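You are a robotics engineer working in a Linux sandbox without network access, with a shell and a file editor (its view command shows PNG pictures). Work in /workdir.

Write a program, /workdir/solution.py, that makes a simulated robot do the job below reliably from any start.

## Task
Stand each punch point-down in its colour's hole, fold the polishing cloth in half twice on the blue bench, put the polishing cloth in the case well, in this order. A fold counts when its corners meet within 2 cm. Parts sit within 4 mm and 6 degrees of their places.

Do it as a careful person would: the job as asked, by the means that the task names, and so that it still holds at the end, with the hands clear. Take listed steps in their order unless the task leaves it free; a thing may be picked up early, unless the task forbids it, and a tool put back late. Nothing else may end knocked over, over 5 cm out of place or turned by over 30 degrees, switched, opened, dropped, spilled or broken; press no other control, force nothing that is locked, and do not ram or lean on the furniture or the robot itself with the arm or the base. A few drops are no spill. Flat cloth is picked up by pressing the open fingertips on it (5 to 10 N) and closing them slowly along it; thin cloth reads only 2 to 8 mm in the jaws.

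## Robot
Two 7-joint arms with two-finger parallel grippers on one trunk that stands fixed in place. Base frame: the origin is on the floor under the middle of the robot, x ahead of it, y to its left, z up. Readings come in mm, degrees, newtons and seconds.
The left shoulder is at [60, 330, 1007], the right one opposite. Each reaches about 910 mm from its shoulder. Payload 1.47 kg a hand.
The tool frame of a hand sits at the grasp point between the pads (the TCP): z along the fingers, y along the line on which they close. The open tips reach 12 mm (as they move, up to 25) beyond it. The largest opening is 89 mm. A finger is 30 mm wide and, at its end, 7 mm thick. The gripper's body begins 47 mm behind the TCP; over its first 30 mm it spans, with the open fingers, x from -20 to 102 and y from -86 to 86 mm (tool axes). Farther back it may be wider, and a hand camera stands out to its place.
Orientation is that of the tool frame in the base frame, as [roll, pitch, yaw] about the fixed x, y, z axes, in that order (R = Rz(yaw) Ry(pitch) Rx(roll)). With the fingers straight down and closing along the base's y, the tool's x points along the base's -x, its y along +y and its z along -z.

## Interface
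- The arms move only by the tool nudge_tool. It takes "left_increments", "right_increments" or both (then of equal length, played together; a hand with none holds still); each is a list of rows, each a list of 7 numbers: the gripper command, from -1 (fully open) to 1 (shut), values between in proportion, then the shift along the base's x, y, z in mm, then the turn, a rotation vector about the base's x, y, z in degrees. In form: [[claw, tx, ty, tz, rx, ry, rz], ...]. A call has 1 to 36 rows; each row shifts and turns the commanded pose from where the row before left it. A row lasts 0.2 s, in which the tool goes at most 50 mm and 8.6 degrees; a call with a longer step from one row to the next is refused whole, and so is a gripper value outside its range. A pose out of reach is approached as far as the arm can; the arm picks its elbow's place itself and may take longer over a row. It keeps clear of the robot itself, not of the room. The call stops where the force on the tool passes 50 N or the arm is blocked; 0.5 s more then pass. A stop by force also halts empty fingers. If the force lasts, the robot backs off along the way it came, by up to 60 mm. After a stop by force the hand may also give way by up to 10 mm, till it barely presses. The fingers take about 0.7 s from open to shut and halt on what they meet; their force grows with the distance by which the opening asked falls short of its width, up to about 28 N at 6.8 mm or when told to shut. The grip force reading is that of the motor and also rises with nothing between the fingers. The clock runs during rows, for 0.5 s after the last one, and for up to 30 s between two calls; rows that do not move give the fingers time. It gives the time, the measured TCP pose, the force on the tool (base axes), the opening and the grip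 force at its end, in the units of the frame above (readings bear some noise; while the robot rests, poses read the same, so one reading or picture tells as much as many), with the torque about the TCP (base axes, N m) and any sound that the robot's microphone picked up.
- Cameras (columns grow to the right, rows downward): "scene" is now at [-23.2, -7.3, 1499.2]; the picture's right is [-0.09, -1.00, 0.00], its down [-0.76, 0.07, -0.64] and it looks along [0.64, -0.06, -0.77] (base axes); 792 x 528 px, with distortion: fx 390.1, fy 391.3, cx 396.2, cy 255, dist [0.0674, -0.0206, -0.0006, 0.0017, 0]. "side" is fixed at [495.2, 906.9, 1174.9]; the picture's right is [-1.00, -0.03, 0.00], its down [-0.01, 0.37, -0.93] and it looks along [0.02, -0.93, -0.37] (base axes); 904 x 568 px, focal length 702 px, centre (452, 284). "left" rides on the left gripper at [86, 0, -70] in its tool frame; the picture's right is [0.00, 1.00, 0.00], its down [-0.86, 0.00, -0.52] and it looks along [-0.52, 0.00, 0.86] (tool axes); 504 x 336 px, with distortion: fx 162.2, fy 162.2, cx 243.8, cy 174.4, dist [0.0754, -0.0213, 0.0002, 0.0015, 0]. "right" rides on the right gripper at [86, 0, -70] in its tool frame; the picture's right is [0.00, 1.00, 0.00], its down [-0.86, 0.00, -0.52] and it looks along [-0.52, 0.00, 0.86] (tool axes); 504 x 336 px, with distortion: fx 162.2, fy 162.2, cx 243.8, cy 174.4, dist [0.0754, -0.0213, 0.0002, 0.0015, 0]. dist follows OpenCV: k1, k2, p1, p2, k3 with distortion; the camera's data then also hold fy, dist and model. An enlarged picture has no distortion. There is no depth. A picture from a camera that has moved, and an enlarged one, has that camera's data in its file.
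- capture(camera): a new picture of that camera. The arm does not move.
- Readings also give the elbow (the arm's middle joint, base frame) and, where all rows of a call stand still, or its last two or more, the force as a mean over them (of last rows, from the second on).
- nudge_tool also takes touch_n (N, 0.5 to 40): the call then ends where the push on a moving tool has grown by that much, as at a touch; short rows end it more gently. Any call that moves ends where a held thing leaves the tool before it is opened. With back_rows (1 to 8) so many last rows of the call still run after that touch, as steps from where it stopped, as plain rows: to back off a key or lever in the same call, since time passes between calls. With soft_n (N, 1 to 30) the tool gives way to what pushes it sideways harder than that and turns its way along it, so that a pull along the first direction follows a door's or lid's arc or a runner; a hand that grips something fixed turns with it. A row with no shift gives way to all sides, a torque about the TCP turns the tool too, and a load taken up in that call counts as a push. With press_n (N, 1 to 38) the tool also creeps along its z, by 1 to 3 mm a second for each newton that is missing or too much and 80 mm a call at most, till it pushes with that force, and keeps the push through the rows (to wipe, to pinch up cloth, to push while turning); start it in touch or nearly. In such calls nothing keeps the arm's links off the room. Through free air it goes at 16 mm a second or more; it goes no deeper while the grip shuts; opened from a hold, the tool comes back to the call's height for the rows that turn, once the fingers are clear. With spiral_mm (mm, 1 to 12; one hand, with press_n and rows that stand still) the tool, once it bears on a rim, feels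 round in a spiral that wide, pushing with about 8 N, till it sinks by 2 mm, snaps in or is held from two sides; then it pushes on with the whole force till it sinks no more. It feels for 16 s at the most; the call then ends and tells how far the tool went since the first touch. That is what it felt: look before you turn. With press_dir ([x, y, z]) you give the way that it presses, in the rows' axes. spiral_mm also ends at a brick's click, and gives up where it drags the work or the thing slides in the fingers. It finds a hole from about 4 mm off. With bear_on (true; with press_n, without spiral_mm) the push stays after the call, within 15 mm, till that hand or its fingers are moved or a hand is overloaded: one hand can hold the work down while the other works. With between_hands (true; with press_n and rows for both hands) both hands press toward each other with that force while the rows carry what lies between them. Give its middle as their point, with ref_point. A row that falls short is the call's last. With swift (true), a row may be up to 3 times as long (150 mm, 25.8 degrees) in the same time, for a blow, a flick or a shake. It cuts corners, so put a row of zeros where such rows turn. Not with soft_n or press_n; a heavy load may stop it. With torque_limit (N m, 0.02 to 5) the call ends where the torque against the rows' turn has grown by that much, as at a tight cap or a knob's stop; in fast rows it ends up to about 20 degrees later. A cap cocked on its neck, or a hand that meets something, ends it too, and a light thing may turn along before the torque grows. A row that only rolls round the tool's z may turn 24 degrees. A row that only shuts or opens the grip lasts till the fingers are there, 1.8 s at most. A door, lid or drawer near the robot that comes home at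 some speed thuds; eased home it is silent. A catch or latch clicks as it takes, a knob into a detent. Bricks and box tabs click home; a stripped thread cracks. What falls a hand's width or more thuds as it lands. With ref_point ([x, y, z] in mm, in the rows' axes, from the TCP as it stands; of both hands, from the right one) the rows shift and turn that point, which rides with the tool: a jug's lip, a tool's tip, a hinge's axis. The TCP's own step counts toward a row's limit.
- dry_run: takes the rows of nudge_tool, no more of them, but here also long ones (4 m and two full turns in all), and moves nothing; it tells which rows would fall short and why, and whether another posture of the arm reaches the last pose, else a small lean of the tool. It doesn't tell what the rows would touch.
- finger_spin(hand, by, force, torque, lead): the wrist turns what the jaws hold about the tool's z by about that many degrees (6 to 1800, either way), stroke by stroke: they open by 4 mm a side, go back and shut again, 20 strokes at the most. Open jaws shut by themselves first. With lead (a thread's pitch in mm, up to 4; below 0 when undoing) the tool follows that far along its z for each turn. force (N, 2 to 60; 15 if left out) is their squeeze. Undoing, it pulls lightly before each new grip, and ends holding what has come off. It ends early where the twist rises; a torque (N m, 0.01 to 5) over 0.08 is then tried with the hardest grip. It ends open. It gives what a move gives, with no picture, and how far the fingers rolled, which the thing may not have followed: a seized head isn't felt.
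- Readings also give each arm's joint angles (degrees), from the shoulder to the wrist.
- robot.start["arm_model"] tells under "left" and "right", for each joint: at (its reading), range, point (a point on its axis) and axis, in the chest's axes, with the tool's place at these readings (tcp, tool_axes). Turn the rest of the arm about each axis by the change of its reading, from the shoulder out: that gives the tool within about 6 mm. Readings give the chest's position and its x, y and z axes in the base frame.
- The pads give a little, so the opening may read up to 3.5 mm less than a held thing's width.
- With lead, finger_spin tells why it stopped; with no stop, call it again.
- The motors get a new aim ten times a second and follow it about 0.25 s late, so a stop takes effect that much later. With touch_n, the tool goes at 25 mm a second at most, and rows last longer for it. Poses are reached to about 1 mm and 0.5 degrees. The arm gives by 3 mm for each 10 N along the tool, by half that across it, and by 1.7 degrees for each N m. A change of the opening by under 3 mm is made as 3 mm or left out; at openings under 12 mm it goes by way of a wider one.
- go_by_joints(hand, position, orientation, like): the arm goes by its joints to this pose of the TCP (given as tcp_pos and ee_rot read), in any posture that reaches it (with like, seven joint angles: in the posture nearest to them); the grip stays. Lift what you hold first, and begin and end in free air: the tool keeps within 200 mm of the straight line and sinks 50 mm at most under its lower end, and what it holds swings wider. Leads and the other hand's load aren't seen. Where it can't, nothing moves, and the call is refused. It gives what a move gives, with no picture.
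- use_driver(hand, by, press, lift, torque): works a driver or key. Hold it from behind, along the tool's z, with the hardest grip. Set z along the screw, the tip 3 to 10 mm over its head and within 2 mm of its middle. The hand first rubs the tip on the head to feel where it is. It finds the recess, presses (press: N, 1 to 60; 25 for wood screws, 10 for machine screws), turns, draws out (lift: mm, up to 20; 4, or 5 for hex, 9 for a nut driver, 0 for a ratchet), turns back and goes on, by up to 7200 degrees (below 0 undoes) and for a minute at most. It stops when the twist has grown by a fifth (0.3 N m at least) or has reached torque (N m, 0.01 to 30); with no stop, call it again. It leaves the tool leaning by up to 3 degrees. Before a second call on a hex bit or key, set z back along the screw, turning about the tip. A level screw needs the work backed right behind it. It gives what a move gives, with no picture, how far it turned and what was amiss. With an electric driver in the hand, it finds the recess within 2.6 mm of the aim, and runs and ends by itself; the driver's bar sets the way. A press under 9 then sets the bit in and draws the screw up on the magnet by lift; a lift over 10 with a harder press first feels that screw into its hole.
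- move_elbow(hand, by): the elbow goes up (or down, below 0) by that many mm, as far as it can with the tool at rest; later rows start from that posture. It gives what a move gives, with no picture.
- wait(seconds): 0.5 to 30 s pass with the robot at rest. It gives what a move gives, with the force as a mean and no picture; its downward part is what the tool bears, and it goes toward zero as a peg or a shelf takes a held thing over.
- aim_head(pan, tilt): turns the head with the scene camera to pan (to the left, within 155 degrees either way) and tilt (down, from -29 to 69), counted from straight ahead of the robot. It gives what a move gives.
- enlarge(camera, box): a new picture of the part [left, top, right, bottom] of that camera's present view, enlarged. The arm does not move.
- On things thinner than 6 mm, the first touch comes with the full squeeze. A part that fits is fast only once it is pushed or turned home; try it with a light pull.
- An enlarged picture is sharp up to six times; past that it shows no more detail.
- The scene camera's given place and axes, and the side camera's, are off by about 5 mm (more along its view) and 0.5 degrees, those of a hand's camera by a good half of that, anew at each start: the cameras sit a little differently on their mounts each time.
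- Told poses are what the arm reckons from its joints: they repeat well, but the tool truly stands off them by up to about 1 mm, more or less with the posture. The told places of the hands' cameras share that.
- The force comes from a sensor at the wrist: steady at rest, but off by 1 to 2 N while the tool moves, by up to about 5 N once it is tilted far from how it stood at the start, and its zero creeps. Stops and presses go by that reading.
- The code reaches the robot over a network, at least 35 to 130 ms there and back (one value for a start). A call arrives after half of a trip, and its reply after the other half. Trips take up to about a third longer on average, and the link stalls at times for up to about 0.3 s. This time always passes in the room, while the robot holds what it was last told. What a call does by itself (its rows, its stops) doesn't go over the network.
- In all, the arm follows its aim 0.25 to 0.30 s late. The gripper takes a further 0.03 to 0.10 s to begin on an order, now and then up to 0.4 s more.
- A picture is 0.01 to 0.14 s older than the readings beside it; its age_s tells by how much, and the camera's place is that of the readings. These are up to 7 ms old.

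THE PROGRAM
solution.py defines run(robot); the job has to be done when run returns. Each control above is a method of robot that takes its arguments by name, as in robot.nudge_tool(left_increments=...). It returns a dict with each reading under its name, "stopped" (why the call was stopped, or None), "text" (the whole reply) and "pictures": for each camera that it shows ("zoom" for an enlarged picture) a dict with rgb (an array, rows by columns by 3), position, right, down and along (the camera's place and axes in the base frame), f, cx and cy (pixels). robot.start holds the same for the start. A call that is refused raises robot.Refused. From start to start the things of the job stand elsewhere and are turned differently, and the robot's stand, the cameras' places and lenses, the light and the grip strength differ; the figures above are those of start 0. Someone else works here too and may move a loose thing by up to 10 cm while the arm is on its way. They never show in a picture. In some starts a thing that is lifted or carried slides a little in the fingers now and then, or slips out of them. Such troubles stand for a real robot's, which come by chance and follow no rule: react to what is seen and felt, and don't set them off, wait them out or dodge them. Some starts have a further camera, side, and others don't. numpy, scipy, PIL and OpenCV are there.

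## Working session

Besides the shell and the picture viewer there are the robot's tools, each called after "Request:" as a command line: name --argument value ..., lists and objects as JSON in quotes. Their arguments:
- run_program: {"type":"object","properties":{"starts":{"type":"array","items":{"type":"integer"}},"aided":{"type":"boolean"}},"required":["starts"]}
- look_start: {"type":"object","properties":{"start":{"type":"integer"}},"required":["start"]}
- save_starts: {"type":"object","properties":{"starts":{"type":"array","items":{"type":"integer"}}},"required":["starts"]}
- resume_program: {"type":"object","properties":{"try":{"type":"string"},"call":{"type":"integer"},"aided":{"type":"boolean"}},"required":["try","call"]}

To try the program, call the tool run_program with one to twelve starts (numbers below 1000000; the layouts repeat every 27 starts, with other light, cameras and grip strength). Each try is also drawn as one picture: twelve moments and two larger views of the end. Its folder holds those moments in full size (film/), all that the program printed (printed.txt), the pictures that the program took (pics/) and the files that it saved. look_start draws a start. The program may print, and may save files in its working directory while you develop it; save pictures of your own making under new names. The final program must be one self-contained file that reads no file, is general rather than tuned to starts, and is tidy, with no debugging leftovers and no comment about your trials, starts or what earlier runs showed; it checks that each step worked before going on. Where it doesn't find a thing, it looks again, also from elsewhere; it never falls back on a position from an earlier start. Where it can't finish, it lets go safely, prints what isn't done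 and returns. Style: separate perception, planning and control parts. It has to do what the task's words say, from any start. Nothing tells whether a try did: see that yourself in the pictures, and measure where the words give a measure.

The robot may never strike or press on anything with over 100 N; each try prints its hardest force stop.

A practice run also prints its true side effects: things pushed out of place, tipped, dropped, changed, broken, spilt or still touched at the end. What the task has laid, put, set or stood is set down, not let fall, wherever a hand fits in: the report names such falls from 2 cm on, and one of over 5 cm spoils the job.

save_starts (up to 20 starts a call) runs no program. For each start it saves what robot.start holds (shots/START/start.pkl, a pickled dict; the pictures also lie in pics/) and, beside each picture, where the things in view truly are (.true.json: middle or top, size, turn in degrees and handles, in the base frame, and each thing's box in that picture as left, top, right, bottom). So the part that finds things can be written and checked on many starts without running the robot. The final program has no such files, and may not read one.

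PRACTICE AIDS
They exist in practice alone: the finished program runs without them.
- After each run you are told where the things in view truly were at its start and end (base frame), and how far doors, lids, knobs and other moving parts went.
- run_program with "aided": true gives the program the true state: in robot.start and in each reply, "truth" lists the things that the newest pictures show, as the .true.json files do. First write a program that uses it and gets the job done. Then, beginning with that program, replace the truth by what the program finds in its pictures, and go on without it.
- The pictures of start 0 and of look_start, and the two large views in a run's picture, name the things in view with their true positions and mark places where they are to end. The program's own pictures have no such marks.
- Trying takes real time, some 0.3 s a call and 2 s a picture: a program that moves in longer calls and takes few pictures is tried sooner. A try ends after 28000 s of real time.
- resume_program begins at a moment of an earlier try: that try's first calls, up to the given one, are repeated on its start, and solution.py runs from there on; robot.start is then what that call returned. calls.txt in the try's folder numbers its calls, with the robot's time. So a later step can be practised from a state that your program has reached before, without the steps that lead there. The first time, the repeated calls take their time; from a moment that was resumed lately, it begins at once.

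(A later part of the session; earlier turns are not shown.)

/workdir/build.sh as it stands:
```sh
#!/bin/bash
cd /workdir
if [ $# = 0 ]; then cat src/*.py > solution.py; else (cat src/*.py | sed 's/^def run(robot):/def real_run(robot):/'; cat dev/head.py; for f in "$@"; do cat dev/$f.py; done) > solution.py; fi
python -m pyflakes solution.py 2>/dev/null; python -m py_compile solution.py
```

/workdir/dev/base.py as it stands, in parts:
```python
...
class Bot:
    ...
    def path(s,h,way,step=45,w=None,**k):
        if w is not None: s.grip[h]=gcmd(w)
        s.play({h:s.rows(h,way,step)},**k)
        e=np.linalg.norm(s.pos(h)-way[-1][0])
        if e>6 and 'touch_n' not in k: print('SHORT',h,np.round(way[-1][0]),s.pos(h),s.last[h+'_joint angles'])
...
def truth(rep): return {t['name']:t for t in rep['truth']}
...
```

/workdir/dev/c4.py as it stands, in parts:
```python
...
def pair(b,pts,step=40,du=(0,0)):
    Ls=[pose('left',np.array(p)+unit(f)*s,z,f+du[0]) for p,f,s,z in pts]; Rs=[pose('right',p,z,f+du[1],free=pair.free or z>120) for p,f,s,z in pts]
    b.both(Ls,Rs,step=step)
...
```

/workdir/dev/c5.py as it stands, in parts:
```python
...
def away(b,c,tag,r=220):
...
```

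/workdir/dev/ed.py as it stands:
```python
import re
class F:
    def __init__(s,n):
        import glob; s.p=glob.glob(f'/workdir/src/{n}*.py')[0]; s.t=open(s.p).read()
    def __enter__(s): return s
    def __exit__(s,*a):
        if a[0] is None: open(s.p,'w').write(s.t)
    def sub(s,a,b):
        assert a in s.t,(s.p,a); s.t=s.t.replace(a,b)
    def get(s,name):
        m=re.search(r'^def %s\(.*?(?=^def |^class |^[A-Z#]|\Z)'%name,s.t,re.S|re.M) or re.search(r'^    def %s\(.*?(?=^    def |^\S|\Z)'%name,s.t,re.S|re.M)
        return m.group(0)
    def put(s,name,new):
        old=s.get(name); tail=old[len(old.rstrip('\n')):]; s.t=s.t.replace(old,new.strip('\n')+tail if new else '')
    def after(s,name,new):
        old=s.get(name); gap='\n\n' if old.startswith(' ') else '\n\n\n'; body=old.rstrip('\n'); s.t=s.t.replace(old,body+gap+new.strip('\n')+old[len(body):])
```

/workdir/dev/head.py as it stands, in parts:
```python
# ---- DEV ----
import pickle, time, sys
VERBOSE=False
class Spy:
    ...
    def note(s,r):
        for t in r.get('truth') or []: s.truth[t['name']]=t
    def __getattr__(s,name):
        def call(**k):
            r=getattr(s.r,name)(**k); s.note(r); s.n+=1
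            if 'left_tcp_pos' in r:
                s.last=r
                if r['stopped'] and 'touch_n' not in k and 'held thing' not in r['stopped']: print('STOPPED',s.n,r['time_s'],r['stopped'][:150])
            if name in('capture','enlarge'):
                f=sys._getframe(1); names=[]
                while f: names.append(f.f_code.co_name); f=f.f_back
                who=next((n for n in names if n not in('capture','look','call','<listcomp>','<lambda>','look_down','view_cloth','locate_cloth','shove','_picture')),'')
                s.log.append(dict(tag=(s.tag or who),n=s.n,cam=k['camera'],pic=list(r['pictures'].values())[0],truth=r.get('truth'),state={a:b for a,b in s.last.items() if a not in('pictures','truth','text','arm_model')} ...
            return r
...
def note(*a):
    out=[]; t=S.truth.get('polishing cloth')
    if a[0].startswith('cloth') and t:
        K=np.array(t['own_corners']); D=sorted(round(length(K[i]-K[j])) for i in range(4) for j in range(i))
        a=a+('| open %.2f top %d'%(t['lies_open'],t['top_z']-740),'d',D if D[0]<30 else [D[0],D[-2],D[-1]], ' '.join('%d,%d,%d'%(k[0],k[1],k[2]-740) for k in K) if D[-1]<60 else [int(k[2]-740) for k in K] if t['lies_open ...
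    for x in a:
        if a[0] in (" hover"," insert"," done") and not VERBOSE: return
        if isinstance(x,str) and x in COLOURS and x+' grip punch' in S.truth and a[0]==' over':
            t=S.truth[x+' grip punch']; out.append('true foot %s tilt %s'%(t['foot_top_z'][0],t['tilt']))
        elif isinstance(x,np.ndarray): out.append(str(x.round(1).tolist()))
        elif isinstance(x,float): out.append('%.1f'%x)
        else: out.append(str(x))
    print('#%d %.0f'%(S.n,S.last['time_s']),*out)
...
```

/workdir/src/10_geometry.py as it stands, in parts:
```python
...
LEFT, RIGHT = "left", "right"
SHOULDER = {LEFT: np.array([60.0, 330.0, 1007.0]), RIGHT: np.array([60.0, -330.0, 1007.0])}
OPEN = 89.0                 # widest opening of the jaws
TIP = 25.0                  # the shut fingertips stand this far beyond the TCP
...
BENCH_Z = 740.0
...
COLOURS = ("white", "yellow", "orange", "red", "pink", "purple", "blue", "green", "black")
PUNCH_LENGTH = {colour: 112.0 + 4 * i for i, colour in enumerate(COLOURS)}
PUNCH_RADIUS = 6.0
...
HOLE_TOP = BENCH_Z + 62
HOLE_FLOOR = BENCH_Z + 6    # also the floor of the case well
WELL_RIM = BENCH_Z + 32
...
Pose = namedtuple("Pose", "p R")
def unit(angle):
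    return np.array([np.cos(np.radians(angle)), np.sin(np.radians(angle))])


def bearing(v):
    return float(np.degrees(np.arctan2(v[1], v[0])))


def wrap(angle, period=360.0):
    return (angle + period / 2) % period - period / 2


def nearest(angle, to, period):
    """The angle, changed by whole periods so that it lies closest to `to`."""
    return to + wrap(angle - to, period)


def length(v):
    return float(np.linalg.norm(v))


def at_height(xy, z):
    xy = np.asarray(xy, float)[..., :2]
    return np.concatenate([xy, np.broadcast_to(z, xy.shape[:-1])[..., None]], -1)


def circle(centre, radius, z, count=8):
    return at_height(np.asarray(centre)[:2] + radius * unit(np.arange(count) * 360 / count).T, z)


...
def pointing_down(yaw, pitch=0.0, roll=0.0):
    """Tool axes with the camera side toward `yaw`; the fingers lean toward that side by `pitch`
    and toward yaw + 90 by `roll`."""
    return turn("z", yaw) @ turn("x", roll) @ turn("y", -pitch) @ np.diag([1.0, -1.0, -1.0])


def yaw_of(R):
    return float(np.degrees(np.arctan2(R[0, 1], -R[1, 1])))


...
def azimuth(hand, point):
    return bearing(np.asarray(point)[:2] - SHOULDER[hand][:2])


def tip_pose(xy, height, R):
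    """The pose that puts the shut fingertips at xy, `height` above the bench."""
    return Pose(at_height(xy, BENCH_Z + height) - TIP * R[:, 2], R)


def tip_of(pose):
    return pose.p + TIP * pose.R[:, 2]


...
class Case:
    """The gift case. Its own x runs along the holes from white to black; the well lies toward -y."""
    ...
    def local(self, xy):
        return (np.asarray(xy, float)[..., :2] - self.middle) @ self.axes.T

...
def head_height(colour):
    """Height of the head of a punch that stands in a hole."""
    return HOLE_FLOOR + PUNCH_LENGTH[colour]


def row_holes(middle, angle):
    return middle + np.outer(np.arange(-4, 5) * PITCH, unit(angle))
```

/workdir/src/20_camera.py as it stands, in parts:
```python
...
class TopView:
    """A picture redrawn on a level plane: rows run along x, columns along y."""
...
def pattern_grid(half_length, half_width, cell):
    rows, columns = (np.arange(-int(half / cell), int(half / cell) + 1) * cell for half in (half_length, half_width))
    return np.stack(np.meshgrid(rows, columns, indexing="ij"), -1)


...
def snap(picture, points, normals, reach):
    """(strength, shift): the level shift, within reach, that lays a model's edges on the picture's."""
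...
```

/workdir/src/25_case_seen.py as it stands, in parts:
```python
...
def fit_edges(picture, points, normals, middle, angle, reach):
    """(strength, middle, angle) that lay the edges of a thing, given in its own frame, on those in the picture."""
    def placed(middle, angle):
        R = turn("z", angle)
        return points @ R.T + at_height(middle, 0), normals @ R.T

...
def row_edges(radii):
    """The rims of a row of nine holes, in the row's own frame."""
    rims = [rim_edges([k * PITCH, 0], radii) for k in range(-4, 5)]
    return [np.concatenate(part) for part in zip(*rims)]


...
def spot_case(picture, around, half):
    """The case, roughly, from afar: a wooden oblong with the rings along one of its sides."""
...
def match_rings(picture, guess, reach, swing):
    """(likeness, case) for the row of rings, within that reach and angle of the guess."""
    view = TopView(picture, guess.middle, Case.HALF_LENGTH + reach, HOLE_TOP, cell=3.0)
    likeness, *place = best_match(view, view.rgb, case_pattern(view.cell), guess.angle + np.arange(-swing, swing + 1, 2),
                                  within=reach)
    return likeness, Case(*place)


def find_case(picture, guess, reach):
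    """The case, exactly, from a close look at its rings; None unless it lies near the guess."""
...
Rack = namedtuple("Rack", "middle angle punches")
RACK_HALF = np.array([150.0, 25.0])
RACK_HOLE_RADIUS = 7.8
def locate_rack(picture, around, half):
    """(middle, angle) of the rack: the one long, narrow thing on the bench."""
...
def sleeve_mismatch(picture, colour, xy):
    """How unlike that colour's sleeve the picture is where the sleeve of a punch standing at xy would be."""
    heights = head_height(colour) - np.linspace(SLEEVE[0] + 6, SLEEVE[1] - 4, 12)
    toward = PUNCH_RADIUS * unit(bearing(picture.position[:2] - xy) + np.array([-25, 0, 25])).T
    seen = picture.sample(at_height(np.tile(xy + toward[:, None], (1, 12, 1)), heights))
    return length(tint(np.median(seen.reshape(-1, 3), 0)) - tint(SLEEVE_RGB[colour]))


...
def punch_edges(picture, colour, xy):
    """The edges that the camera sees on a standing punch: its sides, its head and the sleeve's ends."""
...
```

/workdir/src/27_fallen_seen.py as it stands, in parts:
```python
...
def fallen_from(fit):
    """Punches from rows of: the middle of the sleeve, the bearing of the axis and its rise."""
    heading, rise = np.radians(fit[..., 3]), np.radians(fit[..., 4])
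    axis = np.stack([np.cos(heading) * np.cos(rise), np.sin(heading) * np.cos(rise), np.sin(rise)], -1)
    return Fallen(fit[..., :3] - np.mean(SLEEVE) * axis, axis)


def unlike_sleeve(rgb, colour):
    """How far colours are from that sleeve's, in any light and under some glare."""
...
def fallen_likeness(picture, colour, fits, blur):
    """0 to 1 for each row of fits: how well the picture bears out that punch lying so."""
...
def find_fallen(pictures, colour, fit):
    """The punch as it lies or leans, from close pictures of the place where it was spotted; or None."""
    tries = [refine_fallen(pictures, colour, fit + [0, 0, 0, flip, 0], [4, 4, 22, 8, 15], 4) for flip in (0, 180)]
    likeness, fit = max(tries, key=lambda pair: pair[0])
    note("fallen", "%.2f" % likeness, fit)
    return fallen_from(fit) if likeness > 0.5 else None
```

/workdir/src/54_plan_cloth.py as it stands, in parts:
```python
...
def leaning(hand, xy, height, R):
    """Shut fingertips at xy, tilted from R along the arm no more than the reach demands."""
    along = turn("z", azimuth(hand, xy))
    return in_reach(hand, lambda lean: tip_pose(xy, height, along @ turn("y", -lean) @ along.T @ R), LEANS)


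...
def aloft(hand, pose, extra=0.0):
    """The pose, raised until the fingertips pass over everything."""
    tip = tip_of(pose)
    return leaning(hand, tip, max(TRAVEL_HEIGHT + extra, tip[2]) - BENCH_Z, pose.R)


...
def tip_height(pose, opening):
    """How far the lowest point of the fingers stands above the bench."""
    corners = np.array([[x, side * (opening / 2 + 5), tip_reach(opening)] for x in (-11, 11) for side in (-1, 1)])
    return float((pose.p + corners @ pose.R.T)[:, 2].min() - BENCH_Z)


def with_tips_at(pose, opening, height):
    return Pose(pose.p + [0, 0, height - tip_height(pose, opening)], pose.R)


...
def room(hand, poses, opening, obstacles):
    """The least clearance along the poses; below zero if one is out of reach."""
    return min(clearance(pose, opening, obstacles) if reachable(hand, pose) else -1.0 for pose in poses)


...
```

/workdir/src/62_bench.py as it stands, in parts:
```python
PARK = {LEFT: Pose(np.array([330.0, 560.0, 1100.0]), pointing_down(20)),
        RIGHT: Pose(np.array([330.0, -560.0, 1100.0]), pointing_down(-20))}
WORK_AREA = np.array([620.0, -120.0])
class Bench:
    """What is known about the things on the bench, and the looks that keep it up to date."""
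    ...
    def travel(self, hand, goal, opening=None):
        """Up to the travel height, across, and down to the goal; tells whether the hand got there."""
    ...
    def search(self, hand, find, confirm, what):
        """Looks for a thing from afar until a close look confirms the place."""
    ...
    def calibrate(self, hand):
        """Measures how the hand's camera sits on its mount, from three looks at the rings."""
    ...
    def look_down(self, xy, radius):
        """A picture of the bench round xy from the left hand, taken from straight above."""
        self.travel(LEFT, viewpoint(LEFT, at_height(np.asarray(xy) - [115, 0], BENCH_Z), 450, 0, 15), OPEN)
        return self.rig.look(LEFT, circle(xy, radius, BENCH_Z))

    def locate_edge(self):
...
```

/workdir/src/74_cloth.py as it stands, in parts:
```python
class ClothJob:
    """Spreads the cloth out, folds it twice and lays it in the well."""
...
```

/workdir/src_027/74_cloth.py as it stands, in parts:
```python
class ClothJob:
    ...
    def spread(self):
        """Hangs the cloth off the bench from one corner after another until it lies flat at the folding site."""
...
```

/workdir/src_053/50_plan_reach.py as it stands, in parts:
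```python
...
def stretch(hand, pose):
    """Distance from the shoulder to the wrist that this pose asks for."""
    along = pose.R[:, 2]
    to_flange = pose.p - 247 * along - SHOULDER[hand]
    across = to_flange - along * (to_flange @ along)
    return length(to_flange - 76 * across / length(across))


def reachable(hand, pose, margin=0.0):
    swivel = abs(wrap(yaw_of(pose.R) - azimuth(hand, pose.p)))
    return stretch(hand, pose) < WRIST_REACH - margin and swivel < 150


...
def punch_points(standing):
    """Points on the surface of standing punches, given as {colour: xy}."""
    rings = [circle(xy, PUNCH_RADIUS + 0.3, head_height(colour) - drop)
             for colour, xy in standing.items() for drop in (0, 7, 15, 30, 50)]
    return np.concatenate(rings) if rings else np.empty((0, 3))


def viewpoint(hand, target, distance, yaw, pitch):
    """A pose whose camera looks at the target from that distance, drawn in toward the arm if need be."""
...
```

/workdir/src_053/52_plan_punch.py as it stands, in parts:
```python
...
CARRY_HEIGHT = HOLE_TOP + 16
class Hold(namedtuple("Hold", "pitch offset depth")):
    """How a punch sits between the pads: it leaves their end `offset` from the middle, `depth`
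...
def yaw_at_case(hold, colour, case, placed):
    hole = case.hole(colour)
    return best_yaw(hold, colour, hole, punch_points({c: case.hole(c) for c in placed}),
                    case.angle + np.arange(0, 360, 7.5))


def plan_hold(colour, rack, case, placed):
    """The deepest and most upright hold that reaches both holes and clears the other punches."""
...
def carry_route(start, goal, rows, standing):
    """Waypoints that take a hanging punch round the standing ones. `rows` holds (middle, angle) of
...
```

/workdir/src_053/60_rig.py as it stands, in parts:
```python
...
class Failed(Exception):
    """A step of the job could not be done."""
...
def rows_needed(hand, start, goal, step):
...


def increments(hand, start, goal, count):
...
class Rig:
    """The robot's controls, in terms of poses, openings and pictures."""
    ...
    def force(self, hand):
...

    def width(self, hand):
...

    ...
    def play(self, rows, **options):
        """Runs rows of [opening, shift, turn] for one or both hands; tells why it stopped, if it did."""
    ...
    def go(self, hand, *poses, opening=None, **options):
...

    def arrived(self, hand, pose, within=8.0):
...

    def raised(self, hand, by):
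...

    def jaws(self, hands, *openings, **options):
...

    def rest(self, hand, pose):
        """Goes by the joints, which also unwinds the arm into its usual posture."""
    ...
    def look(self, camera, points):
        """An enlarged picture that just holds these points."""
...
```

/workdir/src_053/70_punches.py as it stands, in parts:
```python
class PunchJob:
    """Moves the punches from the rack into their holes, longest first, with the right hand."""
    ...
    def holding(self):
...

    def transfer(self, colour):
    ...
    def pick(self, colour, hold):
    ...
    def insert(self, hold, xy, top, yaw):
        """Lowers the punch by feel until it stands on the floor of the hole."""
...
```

```bash
cd /workdir; cat > src/53_plan_rescue.py <<'EOF'


SIDE_OPENING = 21.0         # with which the fingers come down beside a fallen punch
SWING_HEIGHT = BENCH_Z + 320    # a punch held at this height can be turned any way


def ground(points, case, rack):
    """The height of whatever lies under these points: bench, case or rack."""
    x, y = np.moveaxis(case.local(points), -1, 0)
    rack_local = (points[..., :2] - rack.middle) @ np.array([unit(rack.angle), unit(rack.angle + 90)]).T
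    in_case = (abs(x) < Case.HALF_LENGTH) & (Case.WELL_FRONT < y) & (y < Case.BAR_HALF_WIDTH)
    in_well = (abs(x) < Case.HALF_LENGTH - Case.WALL) & (y > Case.WELL_FRONT + Case.WALL)
    return np.select([(abs(rack_local) < RACK_HALF).all(-1) | in_case & (y > -Case.BAR_HALF_WIDTH),
                      in_case & in_well, in_case], [HOLE_TOP, HOLE_FLOOR, WELL_RIM], BENCH_Z)


def solid_points(around, case, rack, standing):
    """Points in the walls and the standing punches near a place."""
    grid = around[:2] + pattern_grid(220, 220, 4.0).reshape(-1, 2)
    height = ground(grid, case, rack)
    return np.concatenate([at_height(grid[height >= z], z) for z in (HOLE_FLOOR + 8, WELL_RIM, HOLE_TOP)]
                          + [punch_points(standing)])


def laid_flat(colour, punch, case, rack):
    """The punch, levelled, if it rests on nothing but the bench or the well's floor; else None."""
    line = punch.head + np.linspace(6, PUNCH_LENGTH[colour] - 6, 60)[:, None] * punch.axis
    floor = ground(line, case, rack)
    if np.ptp(floor) > 0 or abs(punch.axis[2]) > 0.13 or abs(line[12, 2] - floor[0] - PUNCH_RADIUS) > 5:
        return None
    return Fallen(at_height(punch.head, floor[0] + PUNCH_RADIUS), at_height(unit(bearing(punch.axis)), 0))


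def side_grips(hand, colour, punch, case, rack, standing, shapes):
    """Poses that take a fallen punch across its shank, best first. Each shape gives the distance from
    the head, the camera's turn from the head's side, and the hand's pitch and roll."""
    obstacles, grips = solid_points(punch.head, case, rack, standing), []
    for along, flip, pitch, roll in shapes:
        spot, R = punch.head + along * punch.axis, pointing_down(bearing(-punch.axis) + flip, pitch, roll)
        spare = tip_height(tip_pose(spot, spot[2] - ground(spot, case, rack), R), SIDE_OPENING)
        beyond = min(6.0, (spare - 0.5) / -R[2, 2])
        bite = beyond + 11 * abs(R[:, 2] @ punch.axis)
        pose = Pose(spot + (beyond - TIP) * R[:, 2], R)
        if bite > 3 and reachable(hand, pose, 12):
            free = room(hand, [backed(pose, by) for by in (0, 20, 50)], SIDE_OPENING, obstacles)
            if free > 1:
                grips.append((min(free, 8) + 0.6 * bite - 0.05 * abs(along - 0.42 * PUNCH_LENGTH[colour])
                              - 0.08 * abs(roll) - 0.02 * abs(pitch), pose))
    return [pose for _, pose in sorted(grips, key=lambda grip: -grip[0])]


def any_grip_shapes(colour):
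    return product(np.linspace(12, PUNCH_LENGTH[colour] - 20, 6), (0, 180), (-24, -12, 0, 15, 30, 42), (0, -8, 8, -25, 25))


HEAD_GRIP_SHAPES = list(product((20, 28), [0], (-22, -15, -8), [0]))


def hold_of(pose, punch):
    """How the punch sits in jaws that have shut on it at this pose."""
    head, axis = (punch.head - pose.p) @ pose.R, punch.axis @ pose.R
    return Hold(bearing([axis[2], -axis[0]]), head[0], 0, TIP - head[2])


def rack_stands(hold, colour, case, rack, standing):
    """(hole, yaw, height of the head) at which a punch held from the side can be let go in the rack, best first."""
    stands = []
    for hole in row_holes(rack.middle, rack.angle):
        if all(length(hole - xy) > 10 for xy in standing.values()):
            obstacles = solid_points(hole, case, rack, standing)
            for swivel, short in product(range(-75, 76, 15), (6, 18, 30)):
                yaw, top = azimuth(RIGHT, hole) + swivel, head_height(colour) + short
                way = [hold.pose(hole, height, yaw) for height in (top, top + 30, SWING_HEIGHT)]
                free = room(RIGHT, way + [backed(way[0], 40)], SIDE_OPENING, obstacles)
                if free > 5:
                    stands.append((min(free, 12) - 0.2 * short - 0.02 * abs(stretch(RIGHT, way[0]) - 470), hole, yaw, top))
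    return [stand[1:] for stand in sorted(stands, key=lambda stand: -stand[0])]


def plan_lay_down(hand, hold, case, rack, edge):
    """The pose that lays the held punch flat in an open place that suits the right hand, or None."""
    grid = np.array(list(product(np.arange(edge + 130, 800, 30), np.arange(rack.middle[1] - 200, 500, 30))))
    around = grid[:, None] + np.concatenate([circle([0, 0], radius, 0, 24)[:, :2] for radius in (0, 40, 80, 120)])
    grid = grid[ground(around, case, rack).max(1) == BENCH_Z]
    pitch = wrap(hold.pitch + 90, 180)
    for spot in grid[np.argsort(np.abs(np.linalg.norm(grid - SHOULDER[RIGHT][:2], axis=1) - 470))]:
        for swivel in (70, -70):
            yaw = azimuth(RIGHT, spot) + swivel + (180 if hold.pitch < 0 else 0)
            pose = with_tips_at(tip_pose(spot, 0, pointing_down(yaw, pitch)), 12, 0)
            if reachable(hand, pose, 40):
                return pose
    return None
EOF
cat > src/68_rescue.py <<'EOF'


class Rescue:
    """Picks up a punch that has fallen and stands it in the rack again."""

    def __init__(self, rig, bench):
        self.rig, self.bench = rig, bench

    def do(self, colour, near):
        rig, bench = self.rig, self.bench
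        for _ in range(6):
            punch = bench.locate_fallen(colour, near)
            flat = laid_flat(colour, punch, bench.case, bench.rack)
            note("lies", colour, punch.head, punch.axis * 10, flat is not None)
            plan = flat and self.plan_stand(colour, flat)
            if not plan:
                near = self.fetch(colour, flat or punch)
            elif self.stand(colour, flat, *plan):
                return
            else:
                near = tip_of(rig.pose(RIGHT))
        raise Failed(f"the {colour} punch has fallen and could not be stood up")

    def grips(self, hand, colour, punch, shapes):
        bench = self.bench
        return side_grips(hand, colour, punch, bench.case, bench.rack, bench.standing(), shapes)

    def plan_stand(self, colour, punch):
        """(grip, hole, yaw, height) for taking it by the head and turning it upright, if the arm can."""
        bench = self.bench
        for grip in self.grips(RIGHT, colour, punch, HEAD_GRIP_SHAPES)[:3]:
            hold = hold_of(grip, punch)
            for hole, yaw, top in rack_stands(hold, colour, bench.case, bench.rack, bench.standing())[:12]:
                if self.rig.can_go(RIGHT, aloft(RIGHT, grip), grip, aloft(RIGHT, grip),
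                                   hold.pose(hole, SWING_HEIGHT, yaw), hold.pose(hole, top, yaw)):
                    note(" stand", hold, hole, yaw, top - head_height(colour))
                    return grip, hole, yaw, top
        return None

    def take(self, hand, grip, punch):
        """Comes down round the punch, shuts the jaws and lifts; returns the hold, or None."""
        rig = self.rig
        if not self.bench.travel(hand, backed(grip, 50), SIDE_OPENING):
            return None
        rig.go(hand, backed(grip, 16))
        rig.go(hand, backed(grip, -1), touch_n=5)
        hold = hold_of(rig.pose(hand), punch)
        note(" take", rig.pose(hand).p - grip.p, rig.force(hand))
        if rig.arrived(hand, grip, 4):
            rig.jaws([hand], 0)
        rig.go(hand, rig.raised(hand, 30), aloft(hand, grip), step=25)
        note(" took", rig.width(hand), colour_of(punch))
        return hold if rig.holds_punch(hand) else None

    def lay_down(self, hand, hold):
        """Lays the held punch flat in the open; returns where."""
        rig, bench = self.rig, self.bench
        pose = plan_lay_down(hand, hold, bench.case, bench.rack, bench.edge)
        if pose is None:
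            raise Failed("there is no room to lay a fallen punch down")
        bench.travel(hand, Pose(pose.p + [0, 0, 20], pose.R))
        if rig.holds_punch(hand):
            rig.go(hand, pose, touch_n=4)
            rig.jaws([hand], 16, 16, 30)
        where = tip_of(rig.pose(hand))
        rig.go(hand, rig.raised(hand, 40))
        return where

    def fetch(self, colour, punch):
        """Moves the punch to where it is easier to get at; returns about where it then lies."""
        for hand in (RIGHT, LEFT):
            for grip in self.grips(hand, colour, punch, any_grip_shapes(colour))[:1]:
                self.bench.give_way(hand)
                hold = self.take(hand, grip, punch)
                note(" fetch", hand, hold)
                return tip_of(self.rig.pose(hand)) if hold is None else self.lay_down(hand, hold)
        raise Failed(f"the {colour} punch has fallen where no hand can get at it")

    def stand(self, colour, punch, grip, hole, yaw, top):
        """Turns the punch upright and feels for the hole with its point; tells whether it went in."""
        rig = self.rig
        self.bench.give_way(RIGHT)
        hold = self.take(RIGHT, grip, punch)
        if hold is None:
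            return False
        level = HOLE_TOP + PUNCH_LENGTH[colour]
        rig.go(RIGHT, hold.pose(hole, SWING_HEIGHT, yaw), hold.pose(hole, level + 12, yaw), step=30)
        note(" upright", colour)
        for off in (0, 3, -3, 6, -6, 9, -9, 12, -12):
            if not rig.holds_punch(RIGHT):
                return False
            xy = hole + off * unit(yaw)
            rig.go(RIGHT, hold.pose(xy, level + 8, yaw))
            rig.go(RIGHT, hold.pose(xy, top, yaw), touch_n=5)
            short = rig.pose(RIGHT).p[2] - hold.pose(xy, top, yaw).p[2]
            note(" tap", off, level - top - short, rig.force(RIGHT))
            if level - top - short > 15:
                rig.jaws([RIGHT], SIDE_OPENING, SIDE_OPENING)
                rig.go(RIGHT, backed(rig.pose(RIGHT), 40), backed(rig.raised(RIGHT, 80), 40))
                return True
            rig.go(RIGHT, hold.pose(xy, level + 8, yaw))
        rig.go(RIGHT, hold.pose(hole, SWING_HEIGHT, yaw))
        self.lay_down(RIGHT, hold)
        return False
EOF
python - <<'EOF'
import sys; sys.path.insert(0,'/workdir/dev')
from ed import F
with F('68') as f: f.sub(', colour_of(punch)','')
with F('10') as f:
    f.sub("HALF_LENGTH, BAR_HALF_WIDTH, WELL_MIDDLE, WELL_FRONT = 148.0, 22.0, -113.0, -210.0","HALF_LENGTH, BAR_HALF_WIDTH, WELL_MIDDLE, WELL_FRONT, WALL = 148.0, 22.0, -113.0, -210.0, 7.0")
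    f.after('tip_of','''
def backed(pose, by):
    """The pose, drawn back along the fingers."""
    return Pose(pose.p - by * pose.R[:, 2], pose.R)
''')
with F('25') as f:
    f.sub('''    note("rack?", "%.2f" % strength)
    if strength < 0.4:''','''    if strength < 0.3:''')
    f.sub('''    note("case?", "%.2f %.2f %.2f" % (likeness, strength, wood))
    return case if likeness > 0.2 and strength > 0.4 and wood > 0.5 else None''','''    return case if strength > 0.45 and wood > 0.5 else None''')
    f.sub("    likeness, rough = match_rings(picture, guess, reach, 2 * int(reach / 8))","    rough = match_rings(picture, guess, reach, 2 * int(reach / 8))[1]")
with F('27') as f:
    f.put('refine_fallen','''
def refine_fallen(pictures, colour, fit, spread, blur):
    """(likeness, fit): the best of ever narrower draws round the fit, with the sleeve kept near its ray.
    Of three pictures, the worst counts little, as a wall may hide the punch in it."""
    draw, ray = np.random.default_rng(0), fit[:3] - pictures[0].position
    steps = np.diag(np.array(spread, float))
    steps[2, :3] = spread[2] * ray / ray[2]
    fits = fit + draw.normal(size=(6000, 5)) @ steps
    for shrink in 0.7 ** np.arange(1, 11):
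        each = np.sort([fallen_likeness(picture, colour, fits, 0.8 + blur * shrink) for picture in pictures], 0)
        likeness = np.average(np.maximum(each, 0), 0, [0.3, 1, 1][-len(pictures):])
        best = fits[np.argsort(-likeness)[:20]]
        fits = np.repeat(best, 50, 0) + shrink * draw.normal(size=(1000, 5)) @ steps
    return float(likeness.max()), best[0]
''')
    f.put('spot_fallen','''
def spot_fallen(picture, colour, around, half):
    """Fits of the things that look most like that punch lying flat, in a picture from above."""
    view = TopView(picture, around, half, HOLE_FLOOR + PUNCH_RADIUS, cell=3.0)
    unlike = cv2.blur(unlike_sleeve(view.rgb, colour) + (view.rgb.max(-1) == 0), (2, 2)).ravel()
    spots = at_height(view.xy.reshape(-1, 2)[np.argsort(unlike)[:3000]], HOLE_FLOOR + PUNCH_RADIUS)
    fits = np.array([np.c_[spots, np.tile([heading, 0], (len(spots), 1))] for heading in range(0, 360, 6)])
    likeness = np.array([fallen_likeness(picture, colour, part, 2.5) for part in fits])
    found = []
    for _ in range(3):
        best = fits.reshape(-1, 5)[np.argmax(likeness)]
        likeness[:, np.linalg.norm(spots - best[:3], axis=1) < 50] = -1
        found.append(refine_fallen([picture], colour, best, [3, 3, 8, 3, 8], 3))
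    note(" spots", *["%.2f" % like for like, _ in found])
    return [fit for like, fit in sorted(found, key=lambda pair: -pair[0]) if like > 0.55]
''')
    f.sub("if likeness > 0.5 else None","if likeness > 0.62 and -50 < fit[4] < 35 and BENCH_Z < fit[2] < HOLE_TOP + 25 else None")
    f.sub("    return fallen_from(fit) if likeness > 0.62 and -50 < fit[4] < 35 and BENCH_Z < fit[2] < HOLE_TOP + 25 else None","    at_rest = -50 < fit[4] < 35 and BENCH_Z < fit[2] < HOLE_TOP + 25\n    return fallen_from(fit) if likeness > 0.62 and at_rest else None")
with F('52') as f:
    f.sub('''class Hold(namedtuple("Hold", "pitch offset depth")):
    """How a punch sits between the pads: it leaves their end `offset` from the middle, `depth`
    below its head, and hangs upright while the fingers lean by `pitch`."""
''','''class Hold(namedtuple("Hold", "pitch offset depth inset", defaults=[0.0])):
    """How a punch sits between the pads: `depth` below its head, its axis passes `offset` from their
    middle and `inset` from their end; it hangs upright while the fingers lean by `pitch`."""
''')
    f.sub("[self.offset, 0, TIP]","[self.offset, 0, TIP - self.inset]")
with F('60') as f:
    f.after('arrived','''
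    def can_go(self, hand, *poses):
        """Whether the arm would get through these poses."""
        rows = []
        for start, goal in zip((self.pose(hand), *poses), poses):
            rows += [[0.0, *map(float, row)]
                     for row in increments(hand, start, goal, -(-rows_needed(hand, start, goal, 150) // 3))]
        try:
            return "every row is in reach" in self.robot.dry_run(**{f"{hand}_increments": rows})["text"]
        except self.robot.Refused:
            return False

    def holds_punch(self, hand):
        return self.opening[hand] == 0 and 1.5 < self.width(hand) < 16
''')
with F('62') as f:
    f.sub("        self.placed = []\n","        self.placed = []        # the punches that stand in their holes\n        self.strays = {}        # those that have dropped into a wrong hole, and where\n")
    f.put('park','''
    def park(self, hand):
        if not self.rig.arrived(hand, PARK[hand]):
            self.rig.go(hand, aloft(hand, self.rig.pose(hand), 60))
            self.rig.rest(hand, PARK[hand])

    def give_way(self, hand):
        """Takes the other hand out of this one's way."""
        self.park(LEFT if hand == RIGHT else RIGHT)

    def standing(self):
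        return {**self.rack.punches, **self.strays, **{colour: self.case.hole(colour) for colour in self.placed}}

    def look_from_above(self, hand, xy, radius, height=450.0, aside=(0, 0), yaw=None, opening=OPEN):
        """A picture of the bench round xy, from a camera that stands over it or that far aside."""
        yaw = azimuth(hand, xy) if yaw is None else yaw
        target = at_height(np.asarray(xy)[:2] + aside - 0.26 * height * unit(yaw), BENCH_Z)
        self.travel(hand, viewpoint(hand, target, height, yaw, 15), opening)
        return self.rig.look(hand, circle(xy, radius, BENCH_Z))
''')
    f.put('view_case','''
    def view_rings(self, hand, swivel, pitch):
        """(picture, case) from a close look at the rings, or None."""
        case = self.case
        self.travel(hand, viewpoint(hand, at_height(case.middle, HOLE_TOP), 270,
                                    azimuth(hand, case.middle) + swivel, pitch))
        picture = self.rig.look(hand, np.concatenate([circle(case.hole(COLOURS[end]), 30, HOLE_TOP) for end in (0, -1)]))
        found = find_case(picture, case, 40)
        return None if found is None else (picture, found)

    def view_case(self, hand, guess):
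        """The case as seen from over its well, whence punches hide no rings; or None."""
        for _ in range(2):
            picture = self.look_from_above(hand, guess.place([0, -94]), 200, 400, -50 * guess.axes[1], opening=None)
            spotted = spot_case(picture, guess.well, 130)
            if spotted is None or length(spotted.middle - guess.middle) < 40:
                break
            guess = spotted
        return spotted and find_case(picture, spotted, 12)
''')
    f.put('locate_case','''
    def locate_case(self, hand):
        seen = self.case and self.view_case(hand, self.case)
        self.case = seen or self.search(hand, lambda picture: spot_case(picture, WORK_AREA, 380),
                                        lambda guess: self.view_case(hand, guess), "case")
        note("case", self.case.middle, self.case.angle)
''')
    f.sub('''            sightings = [self.view_case(hand, self.case, swivel, pitch)
                         for swivel, pitch in ((-80, 0), (0, 30), (80, 0))]''','''            sightings = [self.view_rings(hand, swivel, pitch) for swivel, pitch in ((-80, 0), (0, 30), (80, 0))]''')
    f.sub("        return rack if rack and rack.punches else None\n","        return rack\n")
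    f.sub("        rack = find_rack(self.rig.look(RIGHT, circle(middle, 140 + margin, target[2])), middle, margin + 20, wanted)\n        return rack\n","        return find_rack(self.rig.look(RIGHT, circle(middle, 140 + margin, target[2])), middle, margin + 20, wanted)\n")
    f.sub("self.travel(hand, viewpoint(hand, target, 450, azimuth(hand, target), 30), opening=OPEN)","self.travel(hand, viewpoint(hand, target, 450, azimuth(hand, target), 30))")
    f.put('missing_punches','''
    def check_holes(self, colours):
        """Finds out, from one side of the row and then the other, in which holes these punches stand."""
        self.locate_case(RIGHT)
        target, found = at_height(self.case.middle, HOLE_TOP + 35), {}
        for across in (90, -90):
            along = nearest(self.case.angle, azimuth(RIGHT, target), 180)
            self.travel(RIGHT, viewpoint(RIGHT, target, 290, along + across, 0), opening=OPEN)
            picture = self.rig.look(RIGHT, circle(target, 170, target[2]))
            taken = {*found.values(), *(set(self.placed) - set(colours))}
            found.update(punches_in_holes(picture, [colour for colour in colours if colour not in found],
                                          {hole: self.case.hole(hole) for hole in COLOURS if hole not in taken}))
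            if len(found) == len(colours):
                break
        self.placed = [colour for colour in COLOURS
                       if found.get(colour) == colour or colour in self.placed and colour not in colours]
        self.strays = {colour: self.case.hole(hole) for colour, hole in found.items() if hole != colour}
        note("holes", len(self.placed), self.strays)

    def locate_fallen(self, colour, near):
        """Looks for a fallen punch near a place, and then ever farther off."""
        grid = pattern_grid(130, 650, 260).reshape(-1, 2) + [[(self.edge + 900) / 2, 0]]
        places = [np.asarray(near)[:2]] + sorted((xy + [dx, 0] for xy in grid for dx in (-130, 130)),
                                                 key=lambda xy: length(xy - near[:2]))
        for place in places:
            hand = RIGHT if place[1] < 150 else LEFT
            self.give_way(hand)
            for fit in spot_fallen(self.look_from_above(hand, place, 240, 420), colour, place, 300):
                middle = fit[:2] + 30 * unit(fit[3])
                punch = find_fallen([self.look_from_above(hand, middle, 100, 320, aside * unit(fit[3] + 60))
                                     for aside in (0, 85, -85)], colour, fit)
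                if punch is not None:
                    return punch
        raise Failed(f"the {colour} punch has fallen and is nowhere to be seen")
''')
    f.put('look_down','')
    f.sub('self.look_down([x + 60, y], 170)','self.look_from_above(LEFT, [x + 60, y], 170, yaw=0)')
    f.sub('self.look_down(around, radius)','self.look_from_above(LEFT, around, radius, yaw=0)')
with F('25') as f:
    f.put('find_rack','''
def punches_in_holes(picture, colours, holes):
    """{colour: name} for those of the punches that stand in one of the holes, given as {name: xy}."""
    def doubt(colour, xy):
        strength, shift = snap(picture, *punch_edges(picture, colour, xy), 3.0)
        return sleeve_mismatch(picture, colour, xy + shift) + 2 * (1 - strength)

    doubts = np.array([[doubt(colour, xy) for xy in holes.values()] for colour in colours]).reshape(len(colours), len(holes))
    pairs = zip(*optimize.linear_sum_assignment(np.minimum(doubts, 1.4)))
    return {colours[i]: list(holes)[k] for i, k in pairs if doubts[i, k] < 1.4}


def find_rack(picture, around, half, colours):
    """The rack, with the places of those punches among `colours` that stand in it."""
    located = locate_rack(picture, around, half)
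    if located is None:
        return None
    strength, middle, angle = fit_edges(picture, *row_edges([RACK_HOLE_RADIUS]), *located, 13.0)
    holes = dict(enumerate(row_holes(middle, angle)))
    punches = {colour: holes[k] for colour, k in punches_in_holes(picture, colours, holes).items()}
    return Rack(middle, angle, punches) if strength > 0.3 else None
''')
with F('70') as f:
    f.put('do','''
    def do(self):
        bench, tries = self.bench, dict.fromkeys(COLOURS, 0)
        bench.locate_rack()
        while len(bench.placed) < len(COLOURS):
            colour = max(bench.strays or set(COLOURS) - set(bench.placed), key=PUNCH_LENGTH.get)
            tries[colour] += 1
            if tries[colour] > 6:
                raise Failed(f"the {colour} punch does not stand in its hole")
            if self.transfer(colour):
                bench.placed.append(colour)
            else:
                self.recover(colour)
            if len(bench.placed) == len(COLOURS):
                bench.check_holes(COLOURS)

    def recover(self, colour):
        """After a mishap, sees to it that the punch stands in some hole, and that its place is known."""
        rig, bench = self.rig, self.bench
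        if self.holding():
            self.set_down()
        near = tip_of(rig.pose(RIGHT))
        bench.locate_rack()
        if colour not in bench.rack.punches:
            bench.check_holes([colour])
            if colour not in bench.standing():
                Rescue(rig, bench).do(colour, near)
                bench.give_way(RIGHT)
                bench.locate_rack()

    def set_down(self):
        """Lowers a punch that will not go into its hole onto the well's floor, where it cannot roll away."""
        rig = self.rig
        above = leaning(RIGHT, self.bench.case.well, SWING_HEIGHT - BENCH_Z - 40, rig.pose(RIGHT).R)
        rig.go(RIGHT, rig.raised(RIGHT, above.p[2] - rig.pose(RIGHT).p[2]), above, Pose(above.p - [0, 0, 130], above.R))
        rig.go(RIGHT, rig.raised(RIGHT, -90), touch_n=5)
        rig.jaws([RIGHT], 40)
''')
    f.sub('''        if colour not in bench.rack.punches:
            return False
        hold = plan_hold(colour, bench.rack, bench.case, bench.placed)
''','''        row = Rack(bench.case.middle, bench.case.angle, bench.standing()) if bench.strays else bench.rack
        if colour not in row.punches:
            return False
        hold = plan_hold(colour, row, bench.case, bench.placed)
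''')
    f.sub("return self.pick(colour, hold) and self.place(colour, hold)","return self.pick(colour, hold, row) and self.place(colour, hold)")
    f.sub('''    def pick(self, colour, hold):
        rig, rack, top = self.rig, self.bench.rack, head_height(colour)
''','''    def pick(self, colour, hold, rack):
        rig, top = self.rig, head_height(colour)
''')
    f.sub('''        rig.go(RIGHT, hold.pose(xy, CARRY_HEIGHT + PUNCH_LENGTH[colour], yaw), step=25)
        return self.holding()
''','''        rig.go(RIGHT, hold.pose(xy, CARRY_HEIGHT + PUNCH_LENGTH[colour], yaw), step=25)
        for row in (self.bench.rack.punches, self.bench.strays):
            row.pop(colour, None)
        return self.holding()
''')
    f.sub('''            standing = [xy for c, xy in bench.rack.punches.items() if c != colour and c not in bench.placed]
            standing += [case.hole(c) for c in bench.placed]
''','')
    f.sub("[bench.rack[:2], (case.middle, case.angle)], standing)","[bench.rack[:2], (case.middle, case.angle)], bench.standing().values())")
    f.sub("        return 7 < self.rig.width(RIGHT) < 16\n","        return self.rig.holds_punch(RIGHT)\n")
    f.sub('''                rig.go(RIGHT, rig.raised(RIGHT, 20))
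                bench.locate_case(RIGHT)
''','''                bench.locate_case(RIGHT)
                rig.go(RIGHT, hold.pose(bench.case.hole(colour), SWING_HEIGHT, yaw))
''')
with F('90') as f:
    f.t='''

def run(robot):
    rig = Rig(robot)
    bench = Bench(rig)
    try:
        bench.survey()
        PunchJob(rig, bench).do()
        bench.park(RIGHT)
        ClothJob(rig, bench).do()
    except Failed as trouble:
        print("Not done:", trouble)
    for hand in (LEFT, RIGHT):
        bench.park(hand)
'''
with F('62') as f:
    f.after('calibrate','''
    def survey(self):
        """Finds the case and the bench's edge, and calibrates both hands' cameras."""
        for hand in (LEFT, RIGHT):
            self.give_way(hand)
            self.locate_case(hand)
            self.calibrate(hand)
            if hand == LEFT:
                self.locate_edge()
''')
with F('74') as f: f.sub("        bench.locate_edge()\n","")
EOF
cat > dev/d2.py <<'EOF'
_place=PunchJob.place
def place(J,colour,hold):
    rig,b=J.rig,J.bench
    if colour not in DROP: return _place(J,colour,hold)
    DROP.remove(colour)
    carried=CARRY_HEIGHT+PUNCH_LENGTH[colour]; case=b.case; yaw=yaw_at_case(hold,colour,case,b.placed)[1]
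    route=carry_route(hold.axis(rig.pose(RIGHT)),case.hole(colour),[b.rack[:2],(case.middle,case.angle)],b.standing().values())
    yaws=[yaw_of(rig.pose(RIGHT).R)]*(len(route)>2)+[yaw]*len(route)
    rows=[]; at=rig.pose(RIGHT)
    for xy,y in zip(route,yaws):
        g=hold.pose(xy,carried,y); rows+=increments(RIGHT,at,g,rows_needed(RIGHT,at,g,35)); at=g
    k=rng.integers(1,max(2,len(rows)-1)); rig.play({RIGHT:[[0 if i<k else 22,*r] for i,r in enumerate(rows[:k+3])]}); note('DROP',colour,k,len(rows))
    return False
PunchJob.place=place
_do=Rescue.do
def do(R,colour,near):
    try: _do(R,colour,near)
    except Failed as e:
        print('RESCUE FAILED',e,S.truth[colour+' grip punch']); R.bench.give_way(RIGHT); LOST.append(colour); R.bench.placed.append(colour)
Rescue.do=do
LOST=[]
def trial(S):
    global rng,DROP
    rng=np.random.default_rng(int(abs(S.start['right_tcp_pos'][0]*10))); DROP=DROPS(rng)
    rig=Rig(S); b=Bench(rig); b.survey(); ch=b.check_holes
    def check(colours):
        if len(colours)==9 and LOST: raise Failed('end')
        ch(colours)
    b.check_holes=check
    PunchJob(rig,b).do(); b.park(RIGHT)
def DROPS(rng): return ['black','white']+list(rng.choice(COLOURS[1:-1],2,replace=False))
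EOF
python - <<'EOF'
import re
p='/workdir/dev/head.py'; t=open(p).read()
t=t.replace("""        if a[0] in (" hover"," insert"," done") and not VERBOSE: return""","""        if a[0] in (" hover"," insert"," done"," over") and not VERBOSE and not any(v is None for v in a) or a[0] in COLOURS and not VERBOSE: return
        if a[0] in ('lies',' upright') and isinstance(x,str) and x+' grip punch' in S.truth: t=S.truth[x+' grip punch']; out.append('[true %s tilt %s]'%(t['centre'],t['tilt']))""")
t=t.replace("'look_down',","'look_from_above',").replace("        else: out.append(str(x))","        elif isinstance(x,tuple): out.append(re.sub(r'np.float64\\((-?\\d+\\.\\d)\\d*\\)|(\\.\\d)\\d+',r'\\1\\2',str(x)))\n        else: out.append(str(x))").replace("import pickle, time, sys","import pickle, time, sys, re")
open(p,'w').write(t)
EOF
./build.sh d2
```

```text
(no output)
```

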